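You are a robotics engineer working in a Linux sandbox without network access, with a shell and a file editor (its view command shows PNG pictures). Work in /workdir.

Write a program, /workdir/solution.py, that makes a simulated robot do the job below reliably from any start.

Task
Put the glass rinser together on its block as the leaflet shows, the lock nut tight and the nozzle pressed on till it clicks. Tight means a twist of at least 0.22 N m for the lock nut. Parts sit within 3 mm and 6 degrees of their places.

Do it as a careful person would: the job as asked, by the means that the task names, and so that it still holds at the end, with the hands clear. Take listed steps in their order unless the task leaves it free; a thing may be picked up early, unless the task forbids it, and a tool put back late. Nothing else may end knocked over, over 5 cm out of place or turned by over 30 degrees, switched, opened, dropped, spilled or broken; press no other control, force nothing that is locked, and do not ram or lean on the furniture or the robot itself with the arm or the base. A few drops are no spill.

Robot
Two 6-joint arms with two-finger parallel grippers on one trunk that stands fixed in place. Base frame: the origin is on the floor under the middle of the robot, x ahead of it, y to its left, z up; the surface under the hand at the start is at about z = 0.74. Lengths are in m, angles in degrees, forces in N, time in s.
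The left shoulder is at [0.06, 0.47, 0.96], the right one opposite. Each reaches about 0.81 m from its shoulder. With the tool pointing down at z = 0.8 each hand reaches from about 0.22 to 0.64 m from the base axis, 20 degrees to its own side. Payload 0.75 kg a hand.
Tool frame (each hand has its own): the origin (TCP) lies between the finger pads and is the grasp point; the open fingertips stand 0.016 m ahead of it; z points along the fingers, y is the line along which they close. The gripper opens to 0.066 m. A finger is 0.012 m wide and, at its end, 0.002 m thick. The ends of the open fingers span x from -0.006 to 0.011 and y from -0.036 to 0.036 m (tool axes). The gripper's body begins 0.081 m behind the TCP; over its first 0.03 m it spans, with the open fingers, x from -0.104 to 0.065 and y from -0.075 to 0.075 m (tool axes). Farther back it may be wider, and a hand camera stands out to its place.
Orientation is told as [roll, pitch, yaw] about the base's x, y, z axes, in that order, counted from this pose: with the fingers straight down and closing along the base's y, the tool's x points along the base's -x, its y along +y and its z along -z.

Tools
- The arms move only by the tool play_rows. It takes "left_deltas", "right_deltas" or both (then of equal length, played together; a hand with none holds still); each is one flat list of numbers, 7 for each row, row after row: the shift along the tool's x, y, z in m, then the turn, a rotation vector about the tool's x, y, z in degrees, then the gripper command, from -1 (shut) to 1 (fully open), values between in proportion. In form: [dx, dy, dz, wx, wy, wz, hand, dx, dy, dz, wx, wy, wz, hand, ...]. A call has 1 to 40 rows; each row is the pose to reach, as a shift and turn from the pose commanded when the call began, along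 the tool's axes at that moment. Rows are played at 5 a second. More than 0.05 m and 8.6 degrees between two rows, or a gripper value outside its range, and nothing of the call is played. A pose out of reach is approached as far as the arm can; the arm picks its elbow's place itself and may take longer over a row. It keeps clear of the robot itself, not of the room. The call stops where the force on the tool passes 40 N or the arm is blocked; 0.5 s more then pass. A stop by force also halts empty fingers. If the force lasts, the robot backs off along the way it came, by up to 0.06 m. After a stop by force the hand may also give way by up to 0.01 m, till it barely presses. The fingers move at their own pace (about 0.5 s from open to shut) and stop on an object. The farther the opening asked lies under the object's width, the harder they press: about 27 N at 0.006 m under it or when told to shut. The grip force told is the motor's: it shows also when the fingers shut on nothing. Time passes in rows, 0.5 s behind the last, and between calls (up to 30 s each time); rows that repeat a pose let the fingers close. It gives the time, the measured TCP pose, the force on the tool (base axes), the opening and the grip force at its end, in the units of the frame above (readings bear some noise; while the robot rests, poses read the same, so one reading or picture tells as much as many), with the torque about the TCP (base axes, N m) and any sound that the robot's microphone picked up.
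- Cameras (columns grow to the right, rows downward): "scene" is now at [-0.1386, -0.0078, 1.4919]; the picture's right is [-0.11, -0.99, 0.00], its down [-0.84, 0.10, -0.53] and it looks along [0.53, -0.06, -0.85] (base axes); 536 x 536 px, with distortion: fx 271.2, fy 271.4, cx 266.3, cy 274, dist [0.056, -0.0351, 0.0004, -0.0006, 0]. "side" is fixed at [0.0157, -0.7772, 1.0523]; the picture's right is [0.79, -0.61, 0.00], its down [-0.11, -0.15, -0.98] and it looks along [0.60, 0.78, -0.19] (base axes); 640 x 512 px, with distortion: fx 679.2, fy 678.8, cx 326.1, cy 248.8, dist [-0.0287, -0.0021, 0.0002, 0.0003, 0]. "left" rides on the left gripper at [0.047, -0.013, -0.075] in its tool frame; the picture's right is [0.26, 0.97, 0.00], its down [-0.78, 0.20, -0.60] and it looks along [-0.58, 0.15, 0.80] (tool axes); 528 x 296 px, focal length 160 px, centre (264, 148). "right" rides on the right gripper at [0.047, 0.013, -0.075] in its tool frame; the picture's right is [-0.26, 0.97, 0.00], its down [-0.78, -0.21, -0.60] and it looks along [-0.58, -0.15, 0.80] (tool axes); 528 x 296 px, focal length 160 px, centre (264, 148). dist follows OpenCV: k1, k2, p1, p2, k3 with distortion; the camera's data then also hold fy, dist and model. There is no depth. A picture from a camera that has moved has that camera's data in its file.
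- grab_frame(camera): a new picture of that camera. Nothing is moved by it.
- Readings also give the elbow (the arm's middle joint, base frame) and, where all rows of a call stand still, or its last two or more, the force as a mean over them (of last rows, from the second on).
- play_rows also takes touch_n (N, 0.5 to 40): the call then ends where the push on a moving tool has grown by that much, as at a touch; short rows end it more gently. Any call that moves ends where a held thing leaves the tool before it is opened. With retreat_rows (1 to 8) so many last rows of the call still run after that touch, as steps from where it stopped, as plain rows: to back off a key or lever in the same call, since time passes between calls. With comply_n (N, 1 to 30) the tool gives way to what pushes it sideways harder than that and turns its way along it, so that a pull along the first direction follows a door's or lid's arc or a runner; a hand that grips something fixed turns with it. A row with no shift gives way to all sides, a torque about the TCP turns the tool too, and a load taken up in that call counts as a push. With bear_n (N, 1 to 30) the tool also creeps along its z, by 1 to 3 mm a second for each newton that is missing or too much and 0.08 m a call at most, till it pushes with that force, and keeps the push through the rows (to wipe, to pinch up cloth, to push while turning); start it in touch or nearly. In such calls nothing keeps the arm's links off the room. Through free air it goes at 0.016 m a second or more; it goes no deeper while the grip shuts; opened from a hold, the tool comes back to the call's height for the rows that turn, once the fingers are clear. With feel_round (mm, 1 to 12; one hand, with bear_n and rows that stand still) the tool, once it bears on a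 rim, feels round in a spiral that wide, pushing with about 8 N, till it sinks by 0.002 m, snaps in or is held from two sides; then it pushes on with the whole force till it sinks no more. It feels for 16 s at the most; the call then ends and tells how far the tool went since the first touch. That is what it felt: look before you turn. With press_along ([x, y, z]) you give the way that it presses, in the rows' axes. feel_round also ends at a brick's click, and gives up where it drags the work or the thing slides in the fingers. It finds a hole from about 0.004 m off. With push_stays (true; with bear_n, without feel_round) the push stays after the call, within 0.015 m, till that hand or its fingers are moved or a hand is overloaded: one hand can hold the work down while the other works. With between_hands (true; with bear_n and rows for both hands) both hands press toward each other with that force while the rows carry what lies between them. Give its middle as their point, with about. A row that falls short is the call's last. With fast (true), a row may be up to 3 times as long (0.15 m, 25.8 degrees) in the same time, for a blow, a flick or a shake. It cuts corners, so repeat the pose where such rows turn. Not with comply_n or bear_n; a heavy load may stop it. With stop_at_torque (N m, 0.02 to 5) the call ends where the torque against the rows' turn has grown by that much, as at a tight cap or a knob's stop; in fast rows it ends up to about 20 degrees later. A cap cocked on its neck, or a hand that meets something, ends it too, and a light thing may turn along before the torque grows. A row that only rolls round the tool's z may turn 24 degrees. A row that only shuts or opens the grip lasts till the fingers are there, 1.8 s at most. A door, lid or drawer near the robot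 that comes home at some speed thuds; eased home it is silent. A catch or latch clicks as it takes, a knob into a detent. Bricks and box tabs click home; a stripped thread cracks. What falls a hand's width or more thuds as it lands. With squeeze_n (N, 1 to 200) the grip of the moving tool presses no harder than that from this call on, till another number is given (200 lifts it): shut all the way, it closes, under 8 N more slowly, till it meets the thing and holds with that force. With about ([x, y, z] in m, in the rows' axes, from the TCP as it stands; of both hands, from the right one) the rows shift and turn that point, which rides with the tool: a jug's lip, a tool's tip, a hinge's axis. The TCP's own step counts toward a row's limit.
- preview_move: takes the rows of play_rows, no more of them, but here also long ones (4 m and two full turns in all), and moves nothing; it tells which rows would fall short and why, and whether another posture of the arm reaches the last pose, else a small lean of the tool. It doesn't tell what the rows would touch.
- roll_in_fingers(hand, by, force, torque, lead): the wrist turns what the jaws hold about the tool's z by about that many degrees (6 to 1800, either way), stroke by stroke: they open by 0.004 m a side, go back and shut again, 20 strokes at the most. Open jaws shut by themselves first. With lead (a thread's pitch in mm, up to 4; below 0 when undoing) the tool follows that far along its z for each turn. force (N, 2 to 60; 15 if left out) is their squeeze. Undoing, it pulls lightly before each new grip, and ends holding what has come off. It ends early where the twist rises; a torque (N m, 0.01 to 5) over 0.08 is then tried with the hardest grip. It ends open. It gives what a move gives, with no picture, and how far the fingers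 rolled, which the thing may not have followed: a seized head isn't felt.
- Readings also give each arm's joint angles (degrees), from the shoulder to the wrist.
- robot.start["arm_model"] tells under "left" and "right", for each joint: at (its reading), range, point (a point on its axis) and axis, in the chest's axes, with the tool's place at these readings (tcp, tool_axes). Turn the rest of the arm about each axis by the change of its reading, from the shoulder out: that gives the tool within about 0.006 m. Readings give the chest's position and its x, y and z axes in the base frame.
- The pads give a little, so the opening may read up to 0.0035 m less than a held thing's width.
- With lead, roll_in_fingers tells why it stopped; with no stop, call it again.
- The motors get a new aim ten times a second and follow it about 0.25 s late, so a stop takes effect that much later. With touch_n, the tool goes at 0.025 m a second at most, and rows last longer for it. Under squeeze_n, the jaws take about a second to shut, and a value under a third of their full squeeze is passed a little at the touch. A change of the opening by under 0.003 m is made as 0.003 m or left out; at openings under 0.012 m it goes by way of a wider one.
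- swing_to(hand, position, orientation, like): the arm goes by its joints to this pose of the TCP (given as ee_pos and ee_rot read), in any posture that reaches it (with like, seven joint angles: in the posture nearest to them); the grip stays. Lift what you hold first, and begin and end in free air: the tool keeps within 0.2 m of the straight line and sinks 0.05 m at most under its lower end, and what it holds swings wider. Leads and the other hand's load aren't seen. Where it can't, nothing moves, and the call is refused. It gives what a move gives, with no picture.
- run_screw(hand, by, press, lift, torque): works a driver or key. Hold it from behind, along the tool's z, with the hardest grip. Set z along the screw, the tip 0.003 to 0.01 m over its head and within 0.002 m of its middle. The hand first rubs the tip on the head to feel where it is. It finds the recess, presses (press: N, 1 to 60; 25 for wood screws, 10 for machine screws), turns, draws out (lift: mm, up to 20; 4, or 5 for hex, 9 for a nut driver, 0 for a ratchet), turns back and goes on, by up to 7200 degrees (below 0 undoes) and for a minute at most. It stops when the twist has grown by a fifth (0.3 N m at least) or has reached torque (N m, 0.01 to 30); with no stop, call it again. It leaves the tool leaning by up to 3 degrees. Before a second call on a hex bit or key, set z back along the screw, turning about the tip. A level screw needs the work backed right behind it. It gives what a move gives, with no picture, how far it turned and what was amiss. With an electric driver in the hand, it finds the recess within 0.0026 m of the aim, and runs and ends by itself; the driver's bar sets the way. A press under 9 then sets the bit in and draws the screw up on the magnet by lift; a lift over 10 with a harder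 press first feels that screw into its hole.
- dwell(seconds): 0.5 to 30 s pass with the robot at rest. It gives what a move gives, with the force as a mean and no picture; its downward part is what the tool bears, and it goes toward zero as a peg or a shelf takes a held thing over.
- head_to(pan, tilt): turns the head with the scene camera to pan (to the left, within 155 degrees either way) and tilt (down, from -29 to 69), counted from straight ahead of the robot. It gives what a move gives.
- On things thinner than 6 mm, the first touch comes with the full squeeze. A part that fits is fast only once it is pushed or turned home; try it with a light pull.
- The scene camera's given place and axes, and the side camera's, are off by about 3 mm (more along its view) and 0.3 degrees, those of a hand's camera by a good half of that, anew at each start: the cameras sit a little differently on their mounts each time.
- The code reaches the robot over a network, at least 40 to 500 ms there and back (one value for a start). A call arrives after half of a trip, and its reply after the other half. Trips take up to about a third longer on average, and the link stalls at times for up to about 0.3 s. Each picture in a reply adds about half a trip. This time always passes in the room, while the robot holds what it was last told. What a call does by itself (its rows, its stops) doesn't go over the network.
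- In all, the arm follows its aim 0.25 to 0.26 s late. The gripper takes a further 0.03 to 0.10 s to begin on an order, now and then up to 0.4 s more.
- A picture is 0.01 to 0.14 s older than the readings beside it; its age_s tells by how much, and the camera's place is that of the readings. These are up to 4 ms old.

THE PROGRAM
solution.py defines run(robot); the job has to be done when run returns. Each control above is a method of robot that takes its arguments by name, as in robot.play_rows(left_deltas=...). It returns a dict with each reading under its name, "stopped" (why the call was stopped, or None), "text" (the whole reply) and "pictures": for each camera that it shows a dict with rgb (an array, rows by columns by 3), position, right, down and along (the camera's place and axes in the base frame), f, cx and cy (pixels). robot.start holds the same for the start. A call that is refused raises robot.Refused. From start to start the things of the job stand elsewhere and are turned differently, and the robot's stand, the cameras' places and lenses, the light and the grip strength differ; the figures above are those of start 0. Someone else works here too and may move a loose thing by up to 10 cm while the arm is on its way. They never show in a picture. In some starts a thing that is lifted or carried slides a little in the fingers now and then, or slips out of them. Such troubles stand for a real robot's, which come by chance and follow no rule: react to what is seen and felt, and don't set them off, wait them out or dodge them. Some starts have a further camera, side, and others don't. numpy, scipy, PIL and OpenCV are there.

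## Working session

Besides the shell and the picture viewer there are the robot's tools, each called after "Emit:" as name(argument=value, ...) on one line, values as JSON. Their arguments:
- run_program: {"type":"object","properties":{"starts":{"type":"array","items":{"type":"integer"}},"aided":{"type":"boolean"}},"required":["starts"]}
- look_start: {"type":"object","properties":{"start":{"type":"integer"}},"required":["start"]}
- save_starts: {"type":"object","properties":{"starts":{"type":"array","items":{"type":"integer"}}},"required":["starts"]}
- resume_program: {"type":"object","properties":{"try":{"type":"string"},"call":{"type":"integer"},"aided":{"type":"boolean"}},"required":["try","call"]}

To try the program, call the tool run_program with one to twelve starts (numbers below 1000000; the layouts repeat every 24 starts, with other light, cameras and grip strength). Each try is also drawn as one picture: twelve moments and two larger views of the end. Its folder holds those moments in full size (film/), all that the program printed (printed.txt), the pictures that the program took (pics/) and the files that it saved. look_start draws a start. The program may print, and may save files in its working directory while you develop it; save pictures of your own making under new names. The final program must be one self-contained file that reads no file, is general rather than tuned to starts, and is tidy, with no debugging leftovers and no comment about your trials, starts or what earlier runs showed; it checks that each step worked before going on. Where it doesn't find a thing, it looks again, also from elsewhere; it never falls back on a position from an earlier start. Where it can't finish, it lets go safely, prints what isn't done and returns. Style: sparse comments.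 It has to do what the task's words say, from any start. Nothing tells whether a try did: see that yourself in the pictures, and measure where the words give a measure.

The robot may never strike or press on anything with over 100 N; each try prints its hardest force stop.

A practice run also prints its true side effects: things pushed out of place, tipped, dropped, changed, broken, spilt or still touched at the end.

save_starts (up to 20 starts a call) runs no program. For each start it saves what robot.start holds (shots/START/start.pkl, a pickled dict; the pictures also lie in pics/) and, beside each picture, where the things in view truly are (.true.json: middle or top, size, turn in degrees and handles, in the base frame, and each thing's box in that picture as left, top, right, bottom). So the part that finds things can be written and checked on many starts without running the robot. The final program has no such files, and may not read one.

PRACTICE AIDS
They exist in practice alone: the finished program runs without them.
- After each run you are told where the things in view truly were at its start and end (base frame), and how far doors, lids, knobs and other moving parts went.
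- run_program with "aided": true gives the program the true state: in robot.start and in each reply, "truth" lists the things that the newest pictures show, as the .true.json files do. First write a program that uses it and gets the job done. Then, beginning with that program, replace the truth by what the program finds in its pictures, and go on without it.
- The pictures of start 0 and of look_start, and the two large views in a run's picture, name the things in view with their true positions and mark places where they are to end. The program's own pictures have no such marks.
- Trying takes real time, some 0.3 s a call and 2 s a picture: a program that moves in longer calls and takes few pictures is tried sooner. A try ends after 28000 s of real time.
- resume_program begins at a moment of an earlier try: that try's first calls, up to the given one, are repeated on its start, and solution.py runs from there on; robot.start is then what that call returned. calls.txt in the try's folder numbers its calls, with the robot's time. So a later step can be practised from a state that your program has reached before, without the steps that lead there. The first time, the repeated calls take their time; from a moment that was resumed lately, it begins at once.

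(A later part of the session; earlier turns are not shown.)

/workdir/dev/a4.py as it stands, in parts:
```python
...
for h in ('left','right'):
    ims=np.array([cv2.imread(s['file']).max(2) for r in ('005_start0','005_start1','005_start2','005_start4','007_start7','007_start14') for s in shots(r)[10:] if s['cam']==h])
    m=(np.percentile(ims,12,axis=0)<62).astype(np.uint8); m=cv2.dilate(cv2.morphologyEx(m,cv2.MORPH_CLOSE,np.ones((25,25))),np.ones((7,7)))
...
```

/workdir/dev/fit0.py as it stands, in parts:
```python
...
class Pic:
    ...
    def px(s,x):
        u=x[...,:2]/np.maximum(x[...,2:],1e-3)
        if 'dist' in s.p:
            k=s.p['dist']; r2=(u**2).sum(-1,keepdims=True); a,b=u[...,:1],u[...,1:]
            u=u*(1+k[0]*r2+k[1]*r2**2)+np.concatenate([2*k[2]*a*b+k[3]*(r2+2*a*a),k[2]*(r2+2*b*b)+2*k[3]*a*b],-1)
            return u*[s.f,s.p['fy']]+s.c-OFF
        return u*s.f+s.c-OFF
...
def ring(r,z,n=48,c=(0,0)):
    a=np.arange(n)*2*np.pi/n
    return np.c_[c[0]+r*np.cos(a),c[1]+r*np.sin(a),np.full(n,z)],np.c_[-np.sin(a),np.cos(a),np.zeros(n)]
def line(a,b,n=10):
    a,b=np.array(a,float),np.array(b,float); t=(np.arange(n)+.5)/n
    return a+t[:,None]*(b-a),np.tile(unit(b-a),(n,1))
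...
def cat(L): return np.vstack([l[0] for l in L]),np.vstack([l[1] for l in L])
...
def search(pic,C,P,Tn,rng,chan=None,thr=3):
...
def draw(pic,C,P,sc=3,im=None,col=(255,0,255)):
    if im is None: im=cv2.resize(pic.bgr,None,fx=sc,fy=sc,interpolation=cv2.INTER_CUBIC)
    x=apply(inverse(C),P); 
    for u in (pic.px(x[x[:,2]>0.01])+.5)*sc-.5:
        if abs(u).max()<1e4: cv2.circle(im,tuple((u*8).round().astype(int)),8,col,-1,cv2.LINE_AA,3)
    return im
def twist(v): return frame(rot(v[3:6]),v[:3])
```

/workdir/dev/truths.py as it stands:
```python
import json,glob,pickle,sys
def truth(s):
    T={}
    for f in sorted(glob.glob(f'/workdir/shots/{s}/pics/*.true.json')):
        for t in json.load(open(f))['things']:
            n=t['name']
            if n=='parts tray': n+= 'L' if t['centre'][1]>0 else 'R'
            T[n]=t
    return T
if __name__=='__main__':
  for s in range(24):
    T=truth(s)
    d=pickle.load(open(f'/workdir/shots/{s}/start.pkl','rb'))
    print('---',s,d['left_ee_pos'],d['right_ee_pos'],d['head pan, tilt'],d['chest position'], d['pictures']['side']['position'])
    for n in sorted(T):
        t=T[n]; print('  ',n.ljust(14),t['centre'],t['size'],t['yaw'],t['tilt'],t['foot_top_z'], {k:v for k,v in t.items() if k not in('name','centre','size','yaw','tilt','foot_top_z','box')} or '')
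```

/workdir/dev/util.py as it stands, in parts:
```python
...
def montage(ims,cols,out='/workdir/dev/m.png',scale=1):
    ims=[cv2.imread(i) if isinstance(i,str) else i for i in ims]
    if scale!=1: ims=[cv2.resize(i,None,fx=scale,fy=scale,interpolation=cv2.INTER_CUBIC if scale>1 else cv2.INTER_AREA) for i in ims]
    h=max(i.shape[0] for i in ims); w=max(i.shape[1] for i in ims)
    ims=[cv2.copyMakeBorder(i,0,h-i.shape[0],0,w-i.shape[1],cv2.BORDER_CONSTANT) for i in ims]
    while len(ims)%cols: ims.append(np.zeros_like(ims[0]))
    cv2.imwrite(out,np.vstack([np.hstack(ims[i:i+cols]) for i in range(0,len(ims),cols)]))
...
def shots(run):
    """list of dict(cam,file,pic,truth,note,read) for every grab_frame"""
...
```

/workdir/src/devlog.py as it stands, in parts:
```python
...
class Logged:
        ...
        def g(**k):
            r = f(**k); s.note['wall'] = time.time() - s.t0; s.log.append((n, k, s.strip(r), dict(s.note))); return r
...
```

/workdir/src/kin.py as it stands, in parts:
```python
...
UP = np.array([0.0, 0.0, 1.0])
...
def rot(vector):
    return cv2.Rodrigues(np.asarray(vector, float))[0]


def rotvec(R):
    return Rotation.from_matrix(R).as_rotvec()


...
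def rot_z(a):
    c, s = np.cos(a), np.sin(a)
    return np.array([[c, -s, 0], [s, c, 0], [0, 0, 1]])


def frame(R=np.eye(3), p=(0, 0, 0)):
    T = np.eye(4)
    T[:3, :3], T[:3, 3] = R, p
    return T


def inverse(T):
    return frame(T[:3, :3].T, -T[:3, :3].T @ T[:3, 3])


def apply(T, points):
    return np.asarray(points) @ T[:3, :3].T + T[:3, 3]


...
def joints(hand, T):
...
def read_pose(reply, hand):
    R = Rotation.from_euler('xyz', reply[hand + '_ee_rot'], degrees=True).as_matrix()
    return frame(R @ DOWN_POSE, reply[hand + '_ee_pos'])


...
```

View /workdir/dev/m.png

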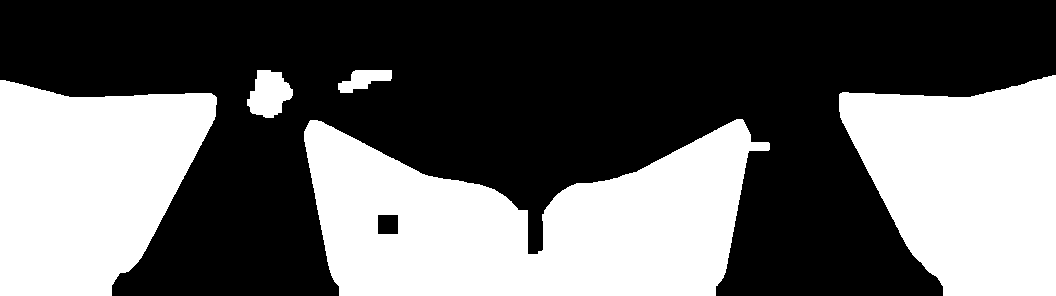

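```bash
cd /workdir/dev; cat > a5.py <<'E'
from fit0 import *
from truths import truth
from scipy.optimize import minimize
MASK={}
for h in ('left','right'):
    m=cv2.imread(f'/workdir/dev/mask_{h}.png',0); n,l,st,_=cv2.connectedComponentsWithStats(m); MASK[h]=np.isin(l,[i for i in range(1,n) if st[i,4]>5000])
def objT(t): return frame(rot_z(np.radians(t['yaw'])),[*t['centre'][:2],t['foot_top_z'][0]])
def rect(a,b,z,eye,n=14,side=None):
    L=[]
    for p,q,nn in (((-a+.02,b),(a-.02,b),(0,1)),((-a+.02,-b),(a-.02,-b),(0,-1)),((a,-b+.02),(a,b-.02),(1,0)),((-a,-b+.02),(-a,b-.02),(-1,0))):
        P,T=line([*p,z],[*q,z],n); nn=np.r_[nn,0]
        el=np.arctan2((eye-P[0])@nn,eye[2]-z)
        if el>0.0: P[:,2]=0.0015
        else: P=P-0.002*nn-[0,0,.002]+0.002*(nn*np.cos(el)-UP*np.sin(el))
        L.append((P,T))
    return cat(L)
def model(n,eye):
    if n.startswith('parts tray'): return rect(.125,.135,.012,eye)
    if n=='fibre washer': return cat([ring(.019,.003,24),ring(.0125,.003,16)])
    if n=='lock nut': return cat([ring(.018,.012,24),ring(.0122,.012,16)])
    if n=='rubber seal': return cat([ring(.024,.004,24)])
    if n=='holding block': return ring(.0595,.04,48)
    if n=='drip dish': return cat([ring(.0635,.02,48),ring(.0128,.002,16)])
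CH=np.array([0.1,0.7,-0.8])
def scene(T,C):
    L=[];K=[]
    for n,t in T.items():
        O=objT(t); m=model(n,apply(inverse(O),C[:3,3]))
        if m is not None: L.append((apply(O,m[0]),m[1]@O[:3,:3].T)); K+=[n.startswith('parts')]*len(m[0])
    return *cat(L),np.array(K)
def coarse(pic,T,tcp):
    im=cv2.GaussianBlur(pic.bgr.astype(np.float32),(0,0),2); g=np.clip(((im[...,1]-im[...,2])/(im.sum(2)+30)-0.025)*50,-1,1); g[pic.mask]=0
    P=[];W=[]
    for n,t in T.items():
        if n.startswith('parts'):
            for d in (-.03,-.02,-.012,-.006,.006,.012,.02,.03):
                p=rect(.125+d,.135+d,.012,np.array([0,0,1.]))[0]; P.append(apply(objT(t),p)); W+=[-np.sign(d)]*len(p)
    P=np.vstack(P);W=np.array(W)
    mk=lambda v:frame(p=tcp)@frame(rot(np.radians(v)))@frame(p=-tcp)@pic.C
    def cost(v):
        x=apply(inverse(mk(v)),P); u=pic.px(x).astype(np.float32); return -(cv2.remap(g,u[None],None,cv2.INTER_LINEAR)[0]*W*(x[:,2]>.02)).sum()
    r=minimize(cost,np.zeros(3),method='Nelder-Mead',options=dict(initial_simplex=np.vstack([np.zeros(3),3*np.eye(3)]),xatol=.05,fatol=.05)); return mk(r.x)
def truepose(s,T):
    pic=Pic(s['file'],s['pic']); pic.mask=MASK[s['cam']]; tool=read_pose(s['read'],s['cam'])
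    C=coarse(pic,T,tool[:3,3])
    for rng in (7,5,4,3,2,1.5,1.5):
        P,Tn,K=scene(T,C); q,n,ok=search(pic,C,P,Tn,rng); q2,n2,ok2=search(pic,C,P,Tn,rng,CH,1.5); q[K]=q2[K]; ok[K]=ok2[K]
        f=lambda v:((pic.px(apply(inverse(C@twist(v)),P[ok]))-q[ok])*n[ok]).sum(1)
        r=least_squares(f,np.zeros(6),loss='cauchy',f_scale=rng/5,x_scale=[.001]*3+[.01]*3); C=C@twist(r.x)
    return pic,C,np.median(abs(r.fun)),ok.sum(),P[ok],np.linalg.inv(r.jac.T@r.jac)*.3**2
if __name__=='__main__':
  out=[];ims=[]
  for st in (0,1,2,4):
    T=truth(st)
    for h in ('left','right'):
      for s in shots(f'005_start{st}'):
        if s['cam']!=h or s['read'][h+'_grip_width']<.06: continue
        pic,C,e,n,P,cov=truepose(s,T); tool=read_pose(s['read'],h); true=C@inverse(pic.C)@tool
        q=joints(h,tool); Rz=rot_z(q[0])
        print(st,h,np.degrees(q).round(0),'dp',(Rz.T@(true[:3,3]-tool[:3,3])*1000).round(1),'dr',np.degrees(Rz.T@rotvec(true[:3,:3]@tool[:3,:3].T)).round(2),'dq',np.degrees(joints(h,true)-q).round(2),round(e,2),n)
        out.append((st,h,q,tool,true,joints(h,s['note'][h]),pic.C,C,cov))
        if st==0 and len(out)%4==1: ims.append(draw(pic,C,P,1.8))
  pickle.dump(out,open('tp.pkl','wb')); montage(ims[:6],2)
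E
python3 a5.py
```

```text
0 left [-25.  13. 100.   0.  68.  -0.] dp [-1.5 -2.   1.9] dr [-4.   -0.65  3.28] dq [ 1.75 -0.79  0.83 -4.37 -0.62  0.24] 0.24 96
0 left [-29.  29.  88.   0.  57.  -0.] dp [-0.1  4.1  1.8] dr [-4.56 -0.34  3.71] dq [ 2.28 -0.33  0.33 -5.24 -0.22  0.95] 0.31 85
0 left [-33.  50.  47.  -0.  85.  46.] dp [0.4 3.1 1.6] dr [-5.19 -0.36  1.71] dq [ 2.15 -0.26  0.36 -5.21 -0.31  1.09] 0.34 240
0 left [-36.  51.  44.  -0.  81.   0.] dp [-0.5  4.1  2. ] dr [-4.93 -0.29  1.87] dq [ 2.09 -0.51  0.73 -5.   -0.39  0.72] 0.34 156
0 left [-41.  39.  68.   0.  60.  44.] dp [-1.1  4.7  1.7] dr [-4.63 -0.68  2.74] dq [ 2.   -0.78  1.29 -5.04 -1.09  0.78] 0.28 191
0 left [-29.  38.  66.   0.  77.   1.] dp [-0.2  4.1  0.8] dr [-5.27 -0.5   2.47] dq [ 2.49 -0.4   0.71 -5.43 -0.63  1.45] 0.22 87
0 left [-30.  42.  64.   0.  76.  48.] dp [0.8 2.2 1.5] dr [-5.02 -0.33  2.5 ] dq [ 2.14 -0.13  0.08 -5.2  -0.14  1.05] 0.29 252
0 left [-45.  32.  81.  -0.  49.   1.] dp [-1.6  7.7  2.4] dr [-4.52 -0.28  3.24] dq [ 2.26 -0.59  0.69 -5.31 -0.26  1.15] 0.33 182
0 left [-41.  30.  79.   0.  74. -12.] dp [-2.4  0.2  0.2] dr [-4.29 -0.71  2.92] dq [ 1.85 -0.94  1.65 -4.55 -1.34  0.45] 0.31 110
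0 left [-38.  50.  43.   0.  85.  -0.] dp [-0.5  3.8  1.9] dr [-4.98 -0.32  1.61] dq [ 2.12 -0.53  0.79 -5.03 -0.45  0.81] 0.32 154
0 left [-38.  51.  45.  -0.  79. -79.] dp [-2.3  3.6  0.6] dr [-4.61  0.01  1.81] dq [ 1.92 -0.75  1.43 -4.7  -0.58  0.63] 0.32 136
0 left [-36.  50.  45.  -0.  89.  -1.] dp [-0.8  3.3  1.6] dr [-5.1  -0.42  1.76] dq [ 2.17 -0.73  1.21 -5.08 -0.77  0.85] 0.33 106
0 left [-45.  45.  59.   0.  78.  42.] dp [0.1 1.7 1.5] dr [-4.91 -0.45  2.41] dq [ 2.01 -0.41  0.62 -5.05 -0.53  0.87] 0.29 208
0 right [ 25.  12. 100.   0.  68.   0.] dp [0.9 6.8 4.4] dr [-4.69  1.07  2.92] dq [ 3.31  0.59 -1.6  -4.94  2.3   2.15] 0.21 87
0 right [32. 32. 80.  0. 69.  0.] dp [-1.5 -2.1  2.7] dr [-2.35  0.42  2.99] dq [ 0.74 -0.22 -0.12 -2.53  0.75 -1.36] 0.19 72
0 right [ 20.  25.  92.  -0.  65. -47.] dp [-0.3 -1.2  2.3] dr [-2.84  0.55  3.13] dq [ 1.16  0.07 -0.54 -3.18  1.03 -0.56] 0.34 242
0 right [24. 38. 70. -0. 73. -1.] dp [-1.4 -2.6  2. ] dr [-1.94  0.53  2.77] dq [ 0.49 -0.06 -0.26 -2.09  0.83 -1.65] 0.22 88
0 right [15. 38. 69.  0. 74. -6.] dp [-1.5  0.1  0.8] dr [-2.8   0.49  2.37] dq [ 1.11 -0.01 -0.1  -2.93  0.61 -0.43] 0.15 82
0 right [25. 30. 80. -0. 72. -0.] dp [-1.5 -4.2  1.8] dr [-1.82  0.36  3.01] dq [ 0.3  -0.19  0.   -2.01  0.52 -2.04] 0.22 78
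0 right [36. 23. 90.  0. 69. 60.] dp [ 1.8 -0.1  5.8] dr [-2.62  1.33  2.83] dq [ 1.19  0.73 -2.29 -2.81  2.91 -0.63] 0.36 118
0 right [ 23.   8. 118.  -0.  32.   1.] dp [-0.3  0.5 -0.2] dr [-2.35  0.6   3.82] dq [ 0.53  0.19 -0.39 -1.76  0.79 -2.47] 0.25 89
0 right [34. 16. 98. -0. 67. 52.] dp [ 1.2 -0.1  7.9] dr [-2.75  1.61  2.81] dq [ 1.33  0.6  -2.47 -2.95  3.51 -0.42] 0.32 105
0 right [36. 23. 96.  0. 62.  1.] dp [-0.2 -0.6  2.8] dr [-2.47  0.86  3.11] dq [ 1.09  0.2  -0.89 -2.82  1.56 -0.68] 0.22 99
0 right [ 20.  14. 109.  -0.  42. -18.] dp [ 1.1 -1.5  3.2] dr [-1.48  1.65  3.38] dq [ 0.04  0.59 -1.92 -0.75  2.96 -3.1 ] 0.22 86
0 right [28. 26. 91. -0. 64. -0.] dp [1.1 4.5 1.4] dr [-4.24  1.1   3.36] dq [ 2.45  0.78 -1.48 -4.65  1.93  1.14] 0.13 61
0 right [ 28.  19. 102.  -0.  61.  26.] dp [ 0.4 -0.9  5.8] dr [-1.98  1.37  3.67] dq [ 0.9   0.3  -1.67 -2.32  2.72 -1.67] 0.4 101
1 left [-25.  12. 100.  -0.  68.  -0.] dp [0.3 3.7 2.5] dr [ 4.13  1.84 -1.57] dq [-1.53  1.02 -1.86  4.35  2.78 -1.49] 0.18 140
1 left [-18.  22.  99.  -0.  52.   0.] dp [0.8 3.5 0.9] dr [ 3.32  1.66 -2.39] dq [-0.96  0.91 -1.77  3.86  2.55 -0.48] 0.15 82
1 left [-23.  38.  69.   0.  74.  46.] dp [2.2 5.  1.8] dr [ 3.75  1.72 -1.56] dq [-0.89  1.67 -3.25  3.85  3.34 -0.32] 0.35 237
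1 left [-27.  41.  62.   0.  79.   0.] dp [0.7 6.7 1.8] dr [ 3.22  1.74 -1.32] dq [-0.49  1.54 -3.08  3.28  3.28  0.23] 0.31 137
1 left [-32.  27.  87.   0.  52.  44.] dp [ 0.8  3.6 -0.1] dr [ 3.55  1.62 -1.83] dq [-0.86  1.03 -1.93  3.97  2.56 -0.57] 0.29 201
1 left [-19.  30.  81.   0.  71.   0.] dp [2.  5.3 0.6] dr [ 3.4   1.7  -1.61] dq [-0.79  1.48 -2.54  3.56  2.79 -0.3 ] 0.2 90
1 left [-20.  33.  79.  -0.  69.  48.] dp [1.9 4.5 1.7] dr [ 3.72  1.57 -1.78] dq [-1.01  1.28 -2.5   3.94  2.85 -0.62] 0.34 248
1 left [-37.  20. 100.  -0.  41.   0.] dp [-0.7  3.8 -1.4] dr [ 3.14  1.78 -2.25] dq [-0.57  0.8  -1.37  3.58  2.37 -0.02] 0.25 170
1 left [-31.  19.  96.   0.  68. -12.] dp [-0.3  4.3  1.4] dr [ 4.02  1.74 -1.6 ] dq [-1.32  0.94 -1.59  4.26  2.49 -1.39] 0.18 126
1 left [-29.  38.  65.  -0.  79.  -0.] dp [0.7 7.6 1.8] dr [ 3.14  1.8  -1.32] dq [-0.38  1.52 -2.97  3.2   3.25  0.37] 0.29 148
1 left [-29.  38.  71.  -0.  67. -79.] dp [-0.3  1.5  0.2] dr [ 3.85  1.71 -1.51] dq [-1.27  1.15 -2.12  4.06  2.76 -0.95] 0.24 133
1 left [-26.  36.  70.  -0.  77.  -0.] dp [0.8 4.7 2. ] dr [ 3.74  1.72 -1.38] dq [-0.94  1.38 -2.69  3.8   3.08 -0.42] 0.29 117
1 left [-36.  32.  83.   0.  67.  42.] dp [0.7 6.8 1.8] dr [ 3.73  1.79 -1.8 ] dq [-0.76  1.14 -2.23  4.    2.93 -0.5 ] 0.28 222
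1 right [ 25.  13. 100.  -0.  68.   0.] dp [-2.4  4.6  3. ] dr [0.06 0.33 2.89] dq [ 0.67 -0.44  0.01 -0.    0.76 -2.22] 0.25 99
1 right [41. 44. 57. -0. 79.  1.] dp [-0.  -1.2 -0.3] dr [1.33 0.37 3.33] dq [-0.59  0.37 -0.63  1.28  0.66 -4.16] 0.19 104
1 right [ 31.  33.  78.  -0.  70. -47.] dp [ 0.1 -1.3 -0.2] dr [1.62 0.35 3.35] dq [-0.76  0.32 -0.5   1.54  0.6  -4.67] 0.28 266
1 right [33. 50. 48. -0. 84. -0.] dp [ 0.3 -0.5 -0.5] dr [1.25 0.58 3.44] dq [-0.45  0.82 -1.44  1.13  1.24 -4.04] 0.15 75
1 right [25. 47. 53. -0. 81. -6.] dp [ 1.2 -0.2 -0.1] dr [1.2  1.12 3.71] dq [-0.41  1.51 -2.81  1.09  2.46 -4.28] 0.13 80
1 right [36. 41. 61. -0. 80.  0.] dp [ 0.2 -1.1 -0.7] dr [1.46 0.52 3.4 ] dq [-0.6   0.56 -0.85  1.29  0.86 -4.26] 0.14 74
1 right [46. 35. 70.  0. 77. 60.] dp [-0.6 -0.8  1.9] dr [1.81 0.5  3.41] dq [-0.74  0.2  -0.69  1.67  1.06 -4.56] 0.26 120
1 right [ 34.  16. 107.  -0.  35.   0.] dp [-0.6 -1.3 -0.6] dr [-0.73  0.33  2.82] dq [-0.39  0.1  -0.11  0.93  0.35 -4.  ] 0.19 83
1 right [44. 28. 79. -0. 74. 52.] dp [2.  3.9 2.9] dr [0.76 1.31 2.86] dq [ 0.19  1.12 -2.43  0.68  2.63 -2.86] 0.24 114
1 right [45. 35. 76.  0. 70.  0.] dp [-0.5 -0.6  1.2] dr [1.52 0.42 3.19] dq [-0.64  0.15 -0.49  1.5   0.83 -4.36] 0.31 204
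1 right [ 31.  21.  98.  -0.  45. -19.] dp [-0.5 -0.6 -0.4] dr [-0.37  0.28  2.74] dq [-0.27  0.08 -0.1   0.67  0.3  -3.46] 0.2 112
1 right [38. 36. 74. -0. 71. -0.] dp [ 0.  -0.9  0.1] dr [1.43 0.4  3.22] dq [-0.63  0.31 -0.56  1.4   0.71 -4.33] 0.15 89
1 right [38. 28. 86.  0. 67. 26.] dp [-0.3  2.5  1. ] dr [0.36 0.71 2.86] dq [ 0.21  0.32 -0.74  0.27  1.14 -2.77] 0.19 92
2 left [-25.  12. 100.  -0.  68.  -0.] dp [-2.1 -0.4  1. ] dr [-0.98 -0.32  2.14] dq [ 0.45 -0.64  0.71 -1.08 -0.4  -1.27] 0.25 142
2 left [-12.  20. 102.   0.  51.   0.] dp [5.5 3.2 2.3] dr [-1.71  1.23  1.37] dq [ 1.17  1.31 -2.74 -2.07  2.68  0.84] 0.4 80
2 left [-18.  35.  76.  -0.  71.  46.] dp [-0.3  0.1  1.2] dr [-1.22 -0.02  2.48] dq [ 0.53 -0.17  0.06 -1.34  0.07 -1.49] 0.24 147
2 left [-22.  37.  70.  -0.  75.   0.] dp [ 1.3 -0.5  1.7] dr [-1.18  0.56  2.48] dq [ 0.43  0.57 -1.34 -1.27  1.32 -1.72] 0.28 115
2 left [-27.  23.  94.   0.  50.  44.] dp [-0.3  0.6 -0.4] dr [-1.64 -0.42  2.63] dq [ 0.53 -0.23  0.55 -1.47 -0.74 -1.46] 0.29 183
2 left [-13.  27.  86.   0.  69.   0.] dp [0.8 1.3 0.8] dr [-1.62  0.26  2.41] dq [ 0.87  0.25 -0.56 -1.77  0.57 -0.88] 0.33 114
2 left [-14.  31.  84.   0.  67.  48.] dp [-0.5 -0.2  0.9] dr [-1.19  0.02  2.63] dq [ 0.5  -0.16  0.1  -1.35  0.06 -1.56] 0.24 142
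2 left [-31.  15. 107.  -1.  39.   1.] dp [0.1 2.1 2.8] dr [-2.11  0.29  2.42] dq [ 0.93 -0.14 -0.46 -2.36  0.9  -0.29] 0.26 136
2 left [-25.  15. 102.  -0.  65. -12.] dp [ 1.  -0.2  2.6] dr [-1.2   0.38  2.52] dq [ 0.6   0.18 -0.8  -1.37  1.   -1.34] 0.31 156
2 left [-24.  33.  73.  -0.  75.  -0.] dp [ 1.  -0.3  2.1] dr [-1.27  0.4   2.42] dq [ 0.5   0.35 -1.01 -1.36  1.04 -1.56] 0.24 145
2 left [-24.  33.  79.  -0.  63. -79.] dp [ 0.8 -0.2  1. ] dr [-1.1   0.24  2.5 ] dq [ 0.35  0.22 -0.61 -1.03  0.62 -1.78] 0.24 95
2 left [-21.  31.  77.   0.  74.  -1.] dp [ 1.7 -0.4  1.9] dr [-1.23  0.53  2.34] dq [ 0.5   0.57 -1.34 -1.37  1.3  -1.44] 0.27 138
2 left [-31.  27.  91.  -0.  64.  42.] dp [-0.2  0.6  2.6] dr [-1.25  0.13  2.58] dq [ 0.66 -0.2  -0.21 -1.45  0.53 -1.25] 0.25 179
2 right [ 26.  13. 100.  -0.  68.   0.] dp [-1.8 -0.5  7.9] dr [0.05 0.16 2.12] dq [-0.06 -0.8  -0.48 -0.02  1.43 -2.19] 0.29 97
2 right [43. 51. 44.  0. 86.  0.] dp [ 0.1 -1.8  3.7] dr [1.34 0.39 1.87] dq [-0.63  0.47 -1.59  1.29  1.57 -2.59] 0.22 97
2 right [ 34.  37.  72.   0.  73. -47.] dp [ 0.3 -1.3  3. ] dr [1.24 0.37 1.89] dq [-0.59  0.15 -0.85  1.18  1.11 -2.86] 0.29 266
2 right [36. 52. 44.  0. 81. -0.] dp [-0.1 -2.1  3.4] dr [1.46 0.47 1.99] dq [-0.74  0.46 -1.53  1.57  1.59 -2.86] 0.14 84
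2 right [28. 52. 45.  0. 85. -6.] dp [-0.2 -1.3  1.9] dr [1.06 0.2  2.21] dq [-0.48  0.13 -0.61  1.    0.71 -2.8 ] 0.11 81
2 right [38. 47. 51.  0. 85. -0.] dp [-0.7 -2.4  2.3] dr [1.28 0.01 2.22] dq [-0.68 -0.23 -0.01  1.17  0.3  -3.05] 0.09 74
2 right [48. 41. 59.  0. 82. 60.] dp [ 0.1 -0.5  6.1] dr [1.02 0.56 1.76] dq [-0.4   0.26 -1.63  0.93  1.95 -2.31] 0.32 123
2 right [ 37.  19. 102.  -0.  37.   0.] dp [-2.1 -0.9  2.6] dr [-0.48 -0.09  1.93] dq [-0.27 -0.62  0.43  0.66  0.1  -2.73] 0.26 80
2 right [47. 33. 71.  0. 78. 52.] dp [1.3 1.1 6.9] dr [0.72 0.81 1.58] dq [-0.14  0.56 -2.31  0.67  2.57 -1.85] 0.32 121
2 right [48. 40. 67. -0. 74.  1.] dp [ 0.2 -0.6  4.8] dr [1.38 0.39 1.81] dq [-0.57  0.06 -1.05  1.35  1.41 -2.76] 0.26 166
2 right [ 34.  24.  93.  -0.  47. -19.] dp [-0.5 -2.3  2.5] dr [0.4  0.13 1.94] dq [-0.7  -0.22 -0.2   1.49  0.58 -3.45] 0.19 103
2 right [41. 41. 65. -0. 75. -0.] dp [-0.3 -1.7  3. ] dr [1.2  0.19 1.96] dq [-0.62 -0.1  -0.42  1.17  0.71 -2.91] 0.1 79
2 right [41. 32. 80. -0. 70. 26.] dp [-0.5  1.1  4.9] dr [0.31 0.55 1.79] dq [ 0.03 -0.1  -0.83  0.25  1.48 -1.86] 0.2 95
4 left [-26.  12. 100.   0.  68.  -1.] dp [-3.2 -2.   0.7] dr [-2.52 -0.95  2.03] dq [ 0.99 -1.18  1.58 -2.74 -1.33  0.04] 0.2 156
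4 left [-12.  20. 102.  -0.  51.   0.] dp [-0.2 -1.1  2.5] dr [-2.02 -0.06  2.59] dq [ 0.67 -0.31 -0.02 -2.28  0.28 -0.73] 0.14 78
4 left [-18.  34.  76.   0.  71.  46.] dp [-2.  -0.   0.2] dr [-2.5  -0.78  1.97] dq [ 1.02 -0.93  1.63 -2.69 -1.46  0.02] 0.26 214
4 left [-22.  37.  70.   0.  75.   1.] dp [-0.7 -0.6  0.9] dr [-2.62 -0.37  1.73] dq [ 0.97 -0.48  0.72 -2.75 -0.58  0.05] 0.34 154
4 left [-27.  23.  94.   0.  49.  44.] dp [-2.   1.3  0.6] dr [-2.51 -0.83  2.2 ] dq [ 1.05 -0.79  1.35 -2.92 -1.36  0.23] 0.32 237
4 left [-13.  27.  85.   0.  69.   0.] dp [-0.9 -0.4  0.7] dr [-2.56 -0.43  2.05] dq [ 1.07 -0.48  0.68 -2.77 -0.6   0.08] 0.24 105
4 left [-14.  30.  84.   0.  67.  48.] dp [-1.9  0.1  0.2] dr [-2.38 -0.69  2.12] dq [ 1.03 -0.77  1.33 -2.64 -1.23  0.05] 0.23 206
4 left [-32.  15. 107.  -0.  39.   0.] dp [-2.1  2.3  2.5] dr [-2.62 -0.69  2.16] dq [ 1.25 -0.85  0.97 -3.55 -0.75  1.06] 0.21 137
4 left [-25.  14. 102.   0.  65. -12.] dp [-1.9 -3.7  0.4] dr [-1.78 -0.78  2.19] dq [ 0.39 -0.83  1.14 -2.02 -1.1  -0.89] 0.17 140
4 left [-24.  33.  73.   0.  76.  -1.] dp [-1.5 -0.4  1.2] dr [-2.75 -0.6   1.79] dq [ 1.08 -0.81  1.2  -2.88 -0.97  0.11] 0.24 152
4 left [-24.  33.  79.  -0.  63. -78.] dp [ 1.  -0.4  0.8] dr [-2.3  -0.39  2.02] dq [ 0.82 -0.12  0.1  -2.47 -0.36 -0.27] 0.2 120
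4 left [-21.  32.  76.  -0.  75.  -0.] dp [-1.3 -1.3  1.2] dr [-2.54 -0.5   1.89] dq [ 0.91 -0.68  0.96 -2.69 -0.77 -0.11] 0.24 138
4 left [-31.  27.  91.   0.  64.  42.] dp [-1.9  0.   1.4] dr [-2.43 -0.56  2.09] dq [ 1.11 -0.77  1.04 -2.76 -0.79  0.33] 0.28 227
4 right [ 25.  13. 100.   0.  68.   0.] dp [ 1.1 -0.9  2.9] dr [-4.79 -0.01 -1.55] dq [ 2.22  0.1  -0.61 -4.99  0.81  5.71] 0.23 76
4 right [44. 51. 44.  0. 85.  0.] dp [ 3.2 -2.3 -3. ] dr [-3.26 -0.05 -2.51] dq [ 0.91  1.3  -1.86 -3.29  0.63  3.69] 0.23 101
4 right [ 35.  38.  71.  -0.  74. -47.] dp [ 8.1 -8.6 -1.3] dr [-1.35  2.75  3.08] dq [-0.34  3.9  -6.71 -1.6   5.51 -3.04] 0.52 135
4 right [37. 53. 43.  0. 81. -0.] dp [ 3.6 -1.  -4.4] dr [-3.47 -0.15 -2.81] dq [ 1.15  1.45 -1.88 -3.74  0.45  4.32] 0.16 81
4 right [29. 53. 43. -0. 86. -6.] dp [ 4.3  0.2 -4.6] dr [-4.04  0.47 -2.63] dq [ 1.38  2.57 -3.97 -3.91  2.06  4.3 ] 0.16 80
4 right [39. 48. 49.  0. 86. -0.] dp [ 3.3 -3.  -4.1] dr [-3.46 -0.08 -2.46] dq [ 0.88  1.19 -1.4  -3.3   0.25  3.72] 0.19 77
4 right [49. 43. 57.  0. 83. 60.] dp [ 3.3 -0.9  0.1] dr [-4.04  1.   -2.65] dq [ 1.33  1.93 -3.46 -3.84  2.71  4.49] 0.29 107
4 right [ 38.  20. 101.  -1.  37.   1.] dp [ 3.8  5.1 -2.1] dr [-2.24 -0.17 -0.73] dq [ 1.83  0.81 -0.75 -5.09 -0.02  5.59] 0.46 82
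4 right [47. 34. 69. -0. 78. 52.] dp [4.3 0.1 0.8] dr [-4.15  1.06 -2.52] dq [ 1.58  1.87 -3.31 -4.05  2.74  4.89] 0.24 112
4 right [48. 42. 64.  0. 76.  1.] dp [ 3.3 -0.7 -3.2] dr [-3.59 -0.1  -2.23] dq [ 1.24  0.98 -1.12 -3.59  0.21  4.46] 0.35 178
4 right [ 35.  24.  93.  -0.  47. -19.] dp [ 4.7  1.6 -2.1] dr [-2.14 -0.02 -1.21] dq [ 1.27  1.02 -1.2  -3.71  0.31  4.3 ] 0.24 108
4 right [41. 42. 63. -0. 76. -0.] dp [ 4.  -1.  -2.9] dr [-3.78  0.07 -2.1 ] dq [ 1.27  1.28 -1.71 -3.79  0.69  4.35] 0.24 87
4 right [42. 33. 78. -0. 71. 26.] dp [ 2.6 -0.1 -0.4] dr [-4.56  0.73 -1.72] dq [ 1.77  1.17 -1.83 -4.59  1.66  5.12] 0.27 88
```

View /workdir/dev/m.png

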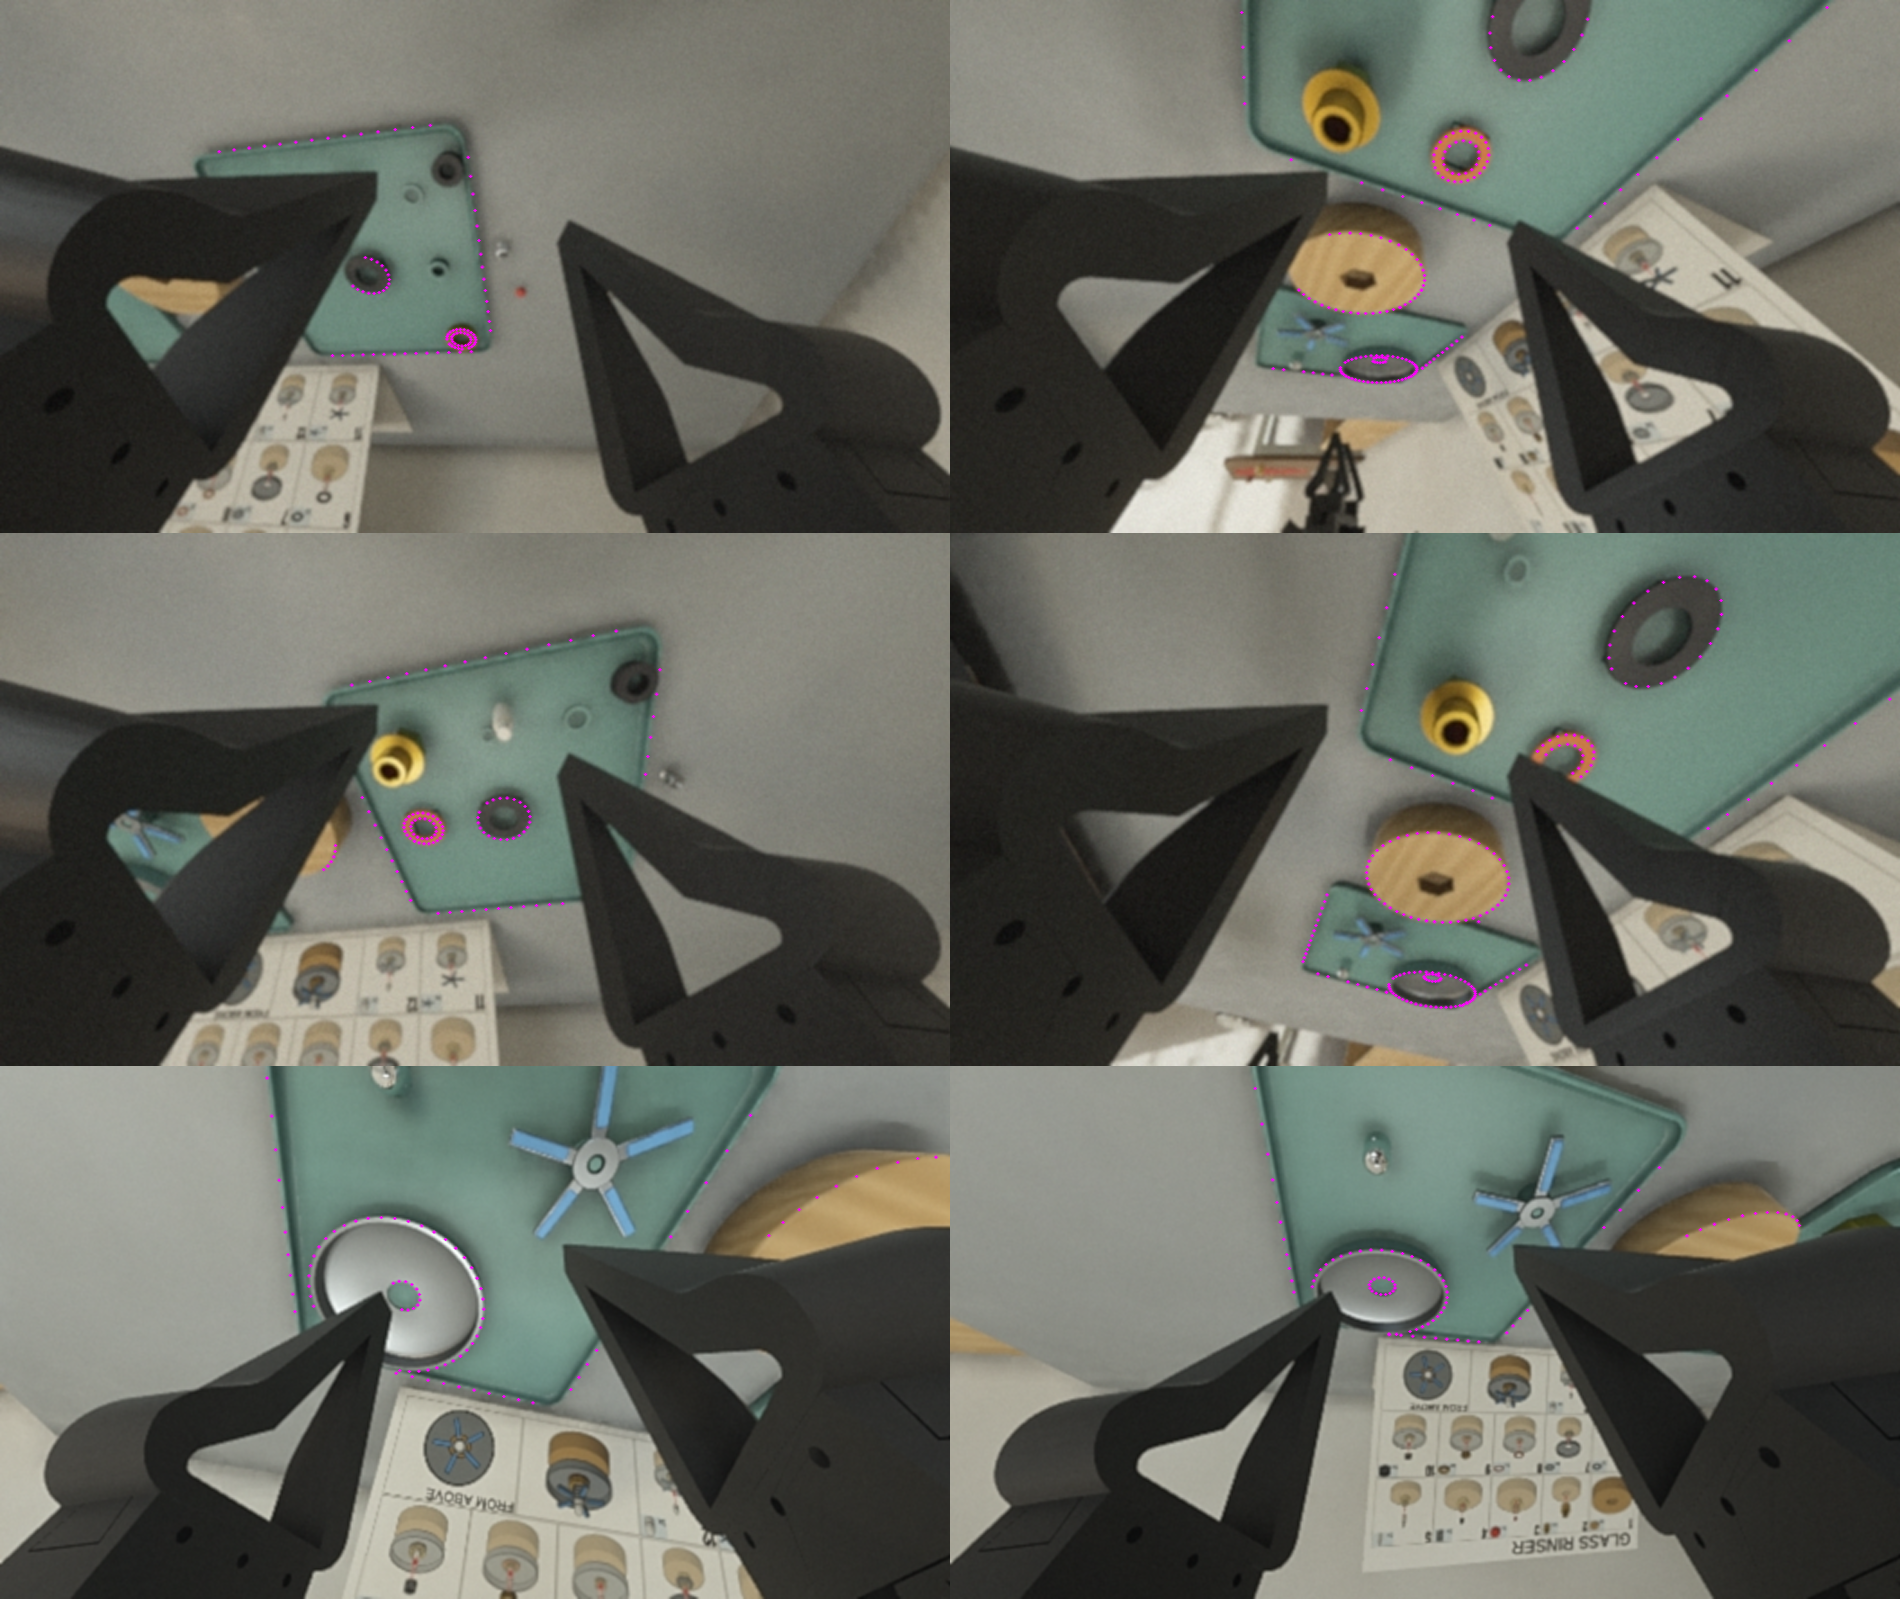

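```bash
cd /workdir/dev; cat > a6.py <<'E'
from util import *
S=[s for s in shots('005_start4') if s['cam']=='left'][:5]
ims=[]
for s in S: print(s['read']['left_grip_width'],s['read']['left_finger_force'])
for s in (S[0],S[2]):
    im=cv2.imread(s['file']); im=(255*(im/255.)**.55).astype(np.uint8); sc=3.6
    im=cv2.resize(im,None,fx=sc,fy=sc,interpolation=cv2.INTER_CUBIC)
    for x in range(0,528,20):
        for y in range(80,296,20): cv2.circle(im,(int(x*sc),int(y*sc)),2,(0,255,255),-1)
        cv2.putText(im,str(x),(int(x*sc)-10,int(76*sc)),0,.45,(255,0,0),1)
    for y in range(80,296,20): cv2.putText(im,str(y),(5,int(y*sc)+5),0,.45,(0,255,255),1)
    ims.append(im[int(70*sc):])
montage(ims,1)
E
python3 a6.py
```

```text
0.066 0.0
0.05 0.1
0.033 0.1
0.017 0.1
0.0 25.8
```

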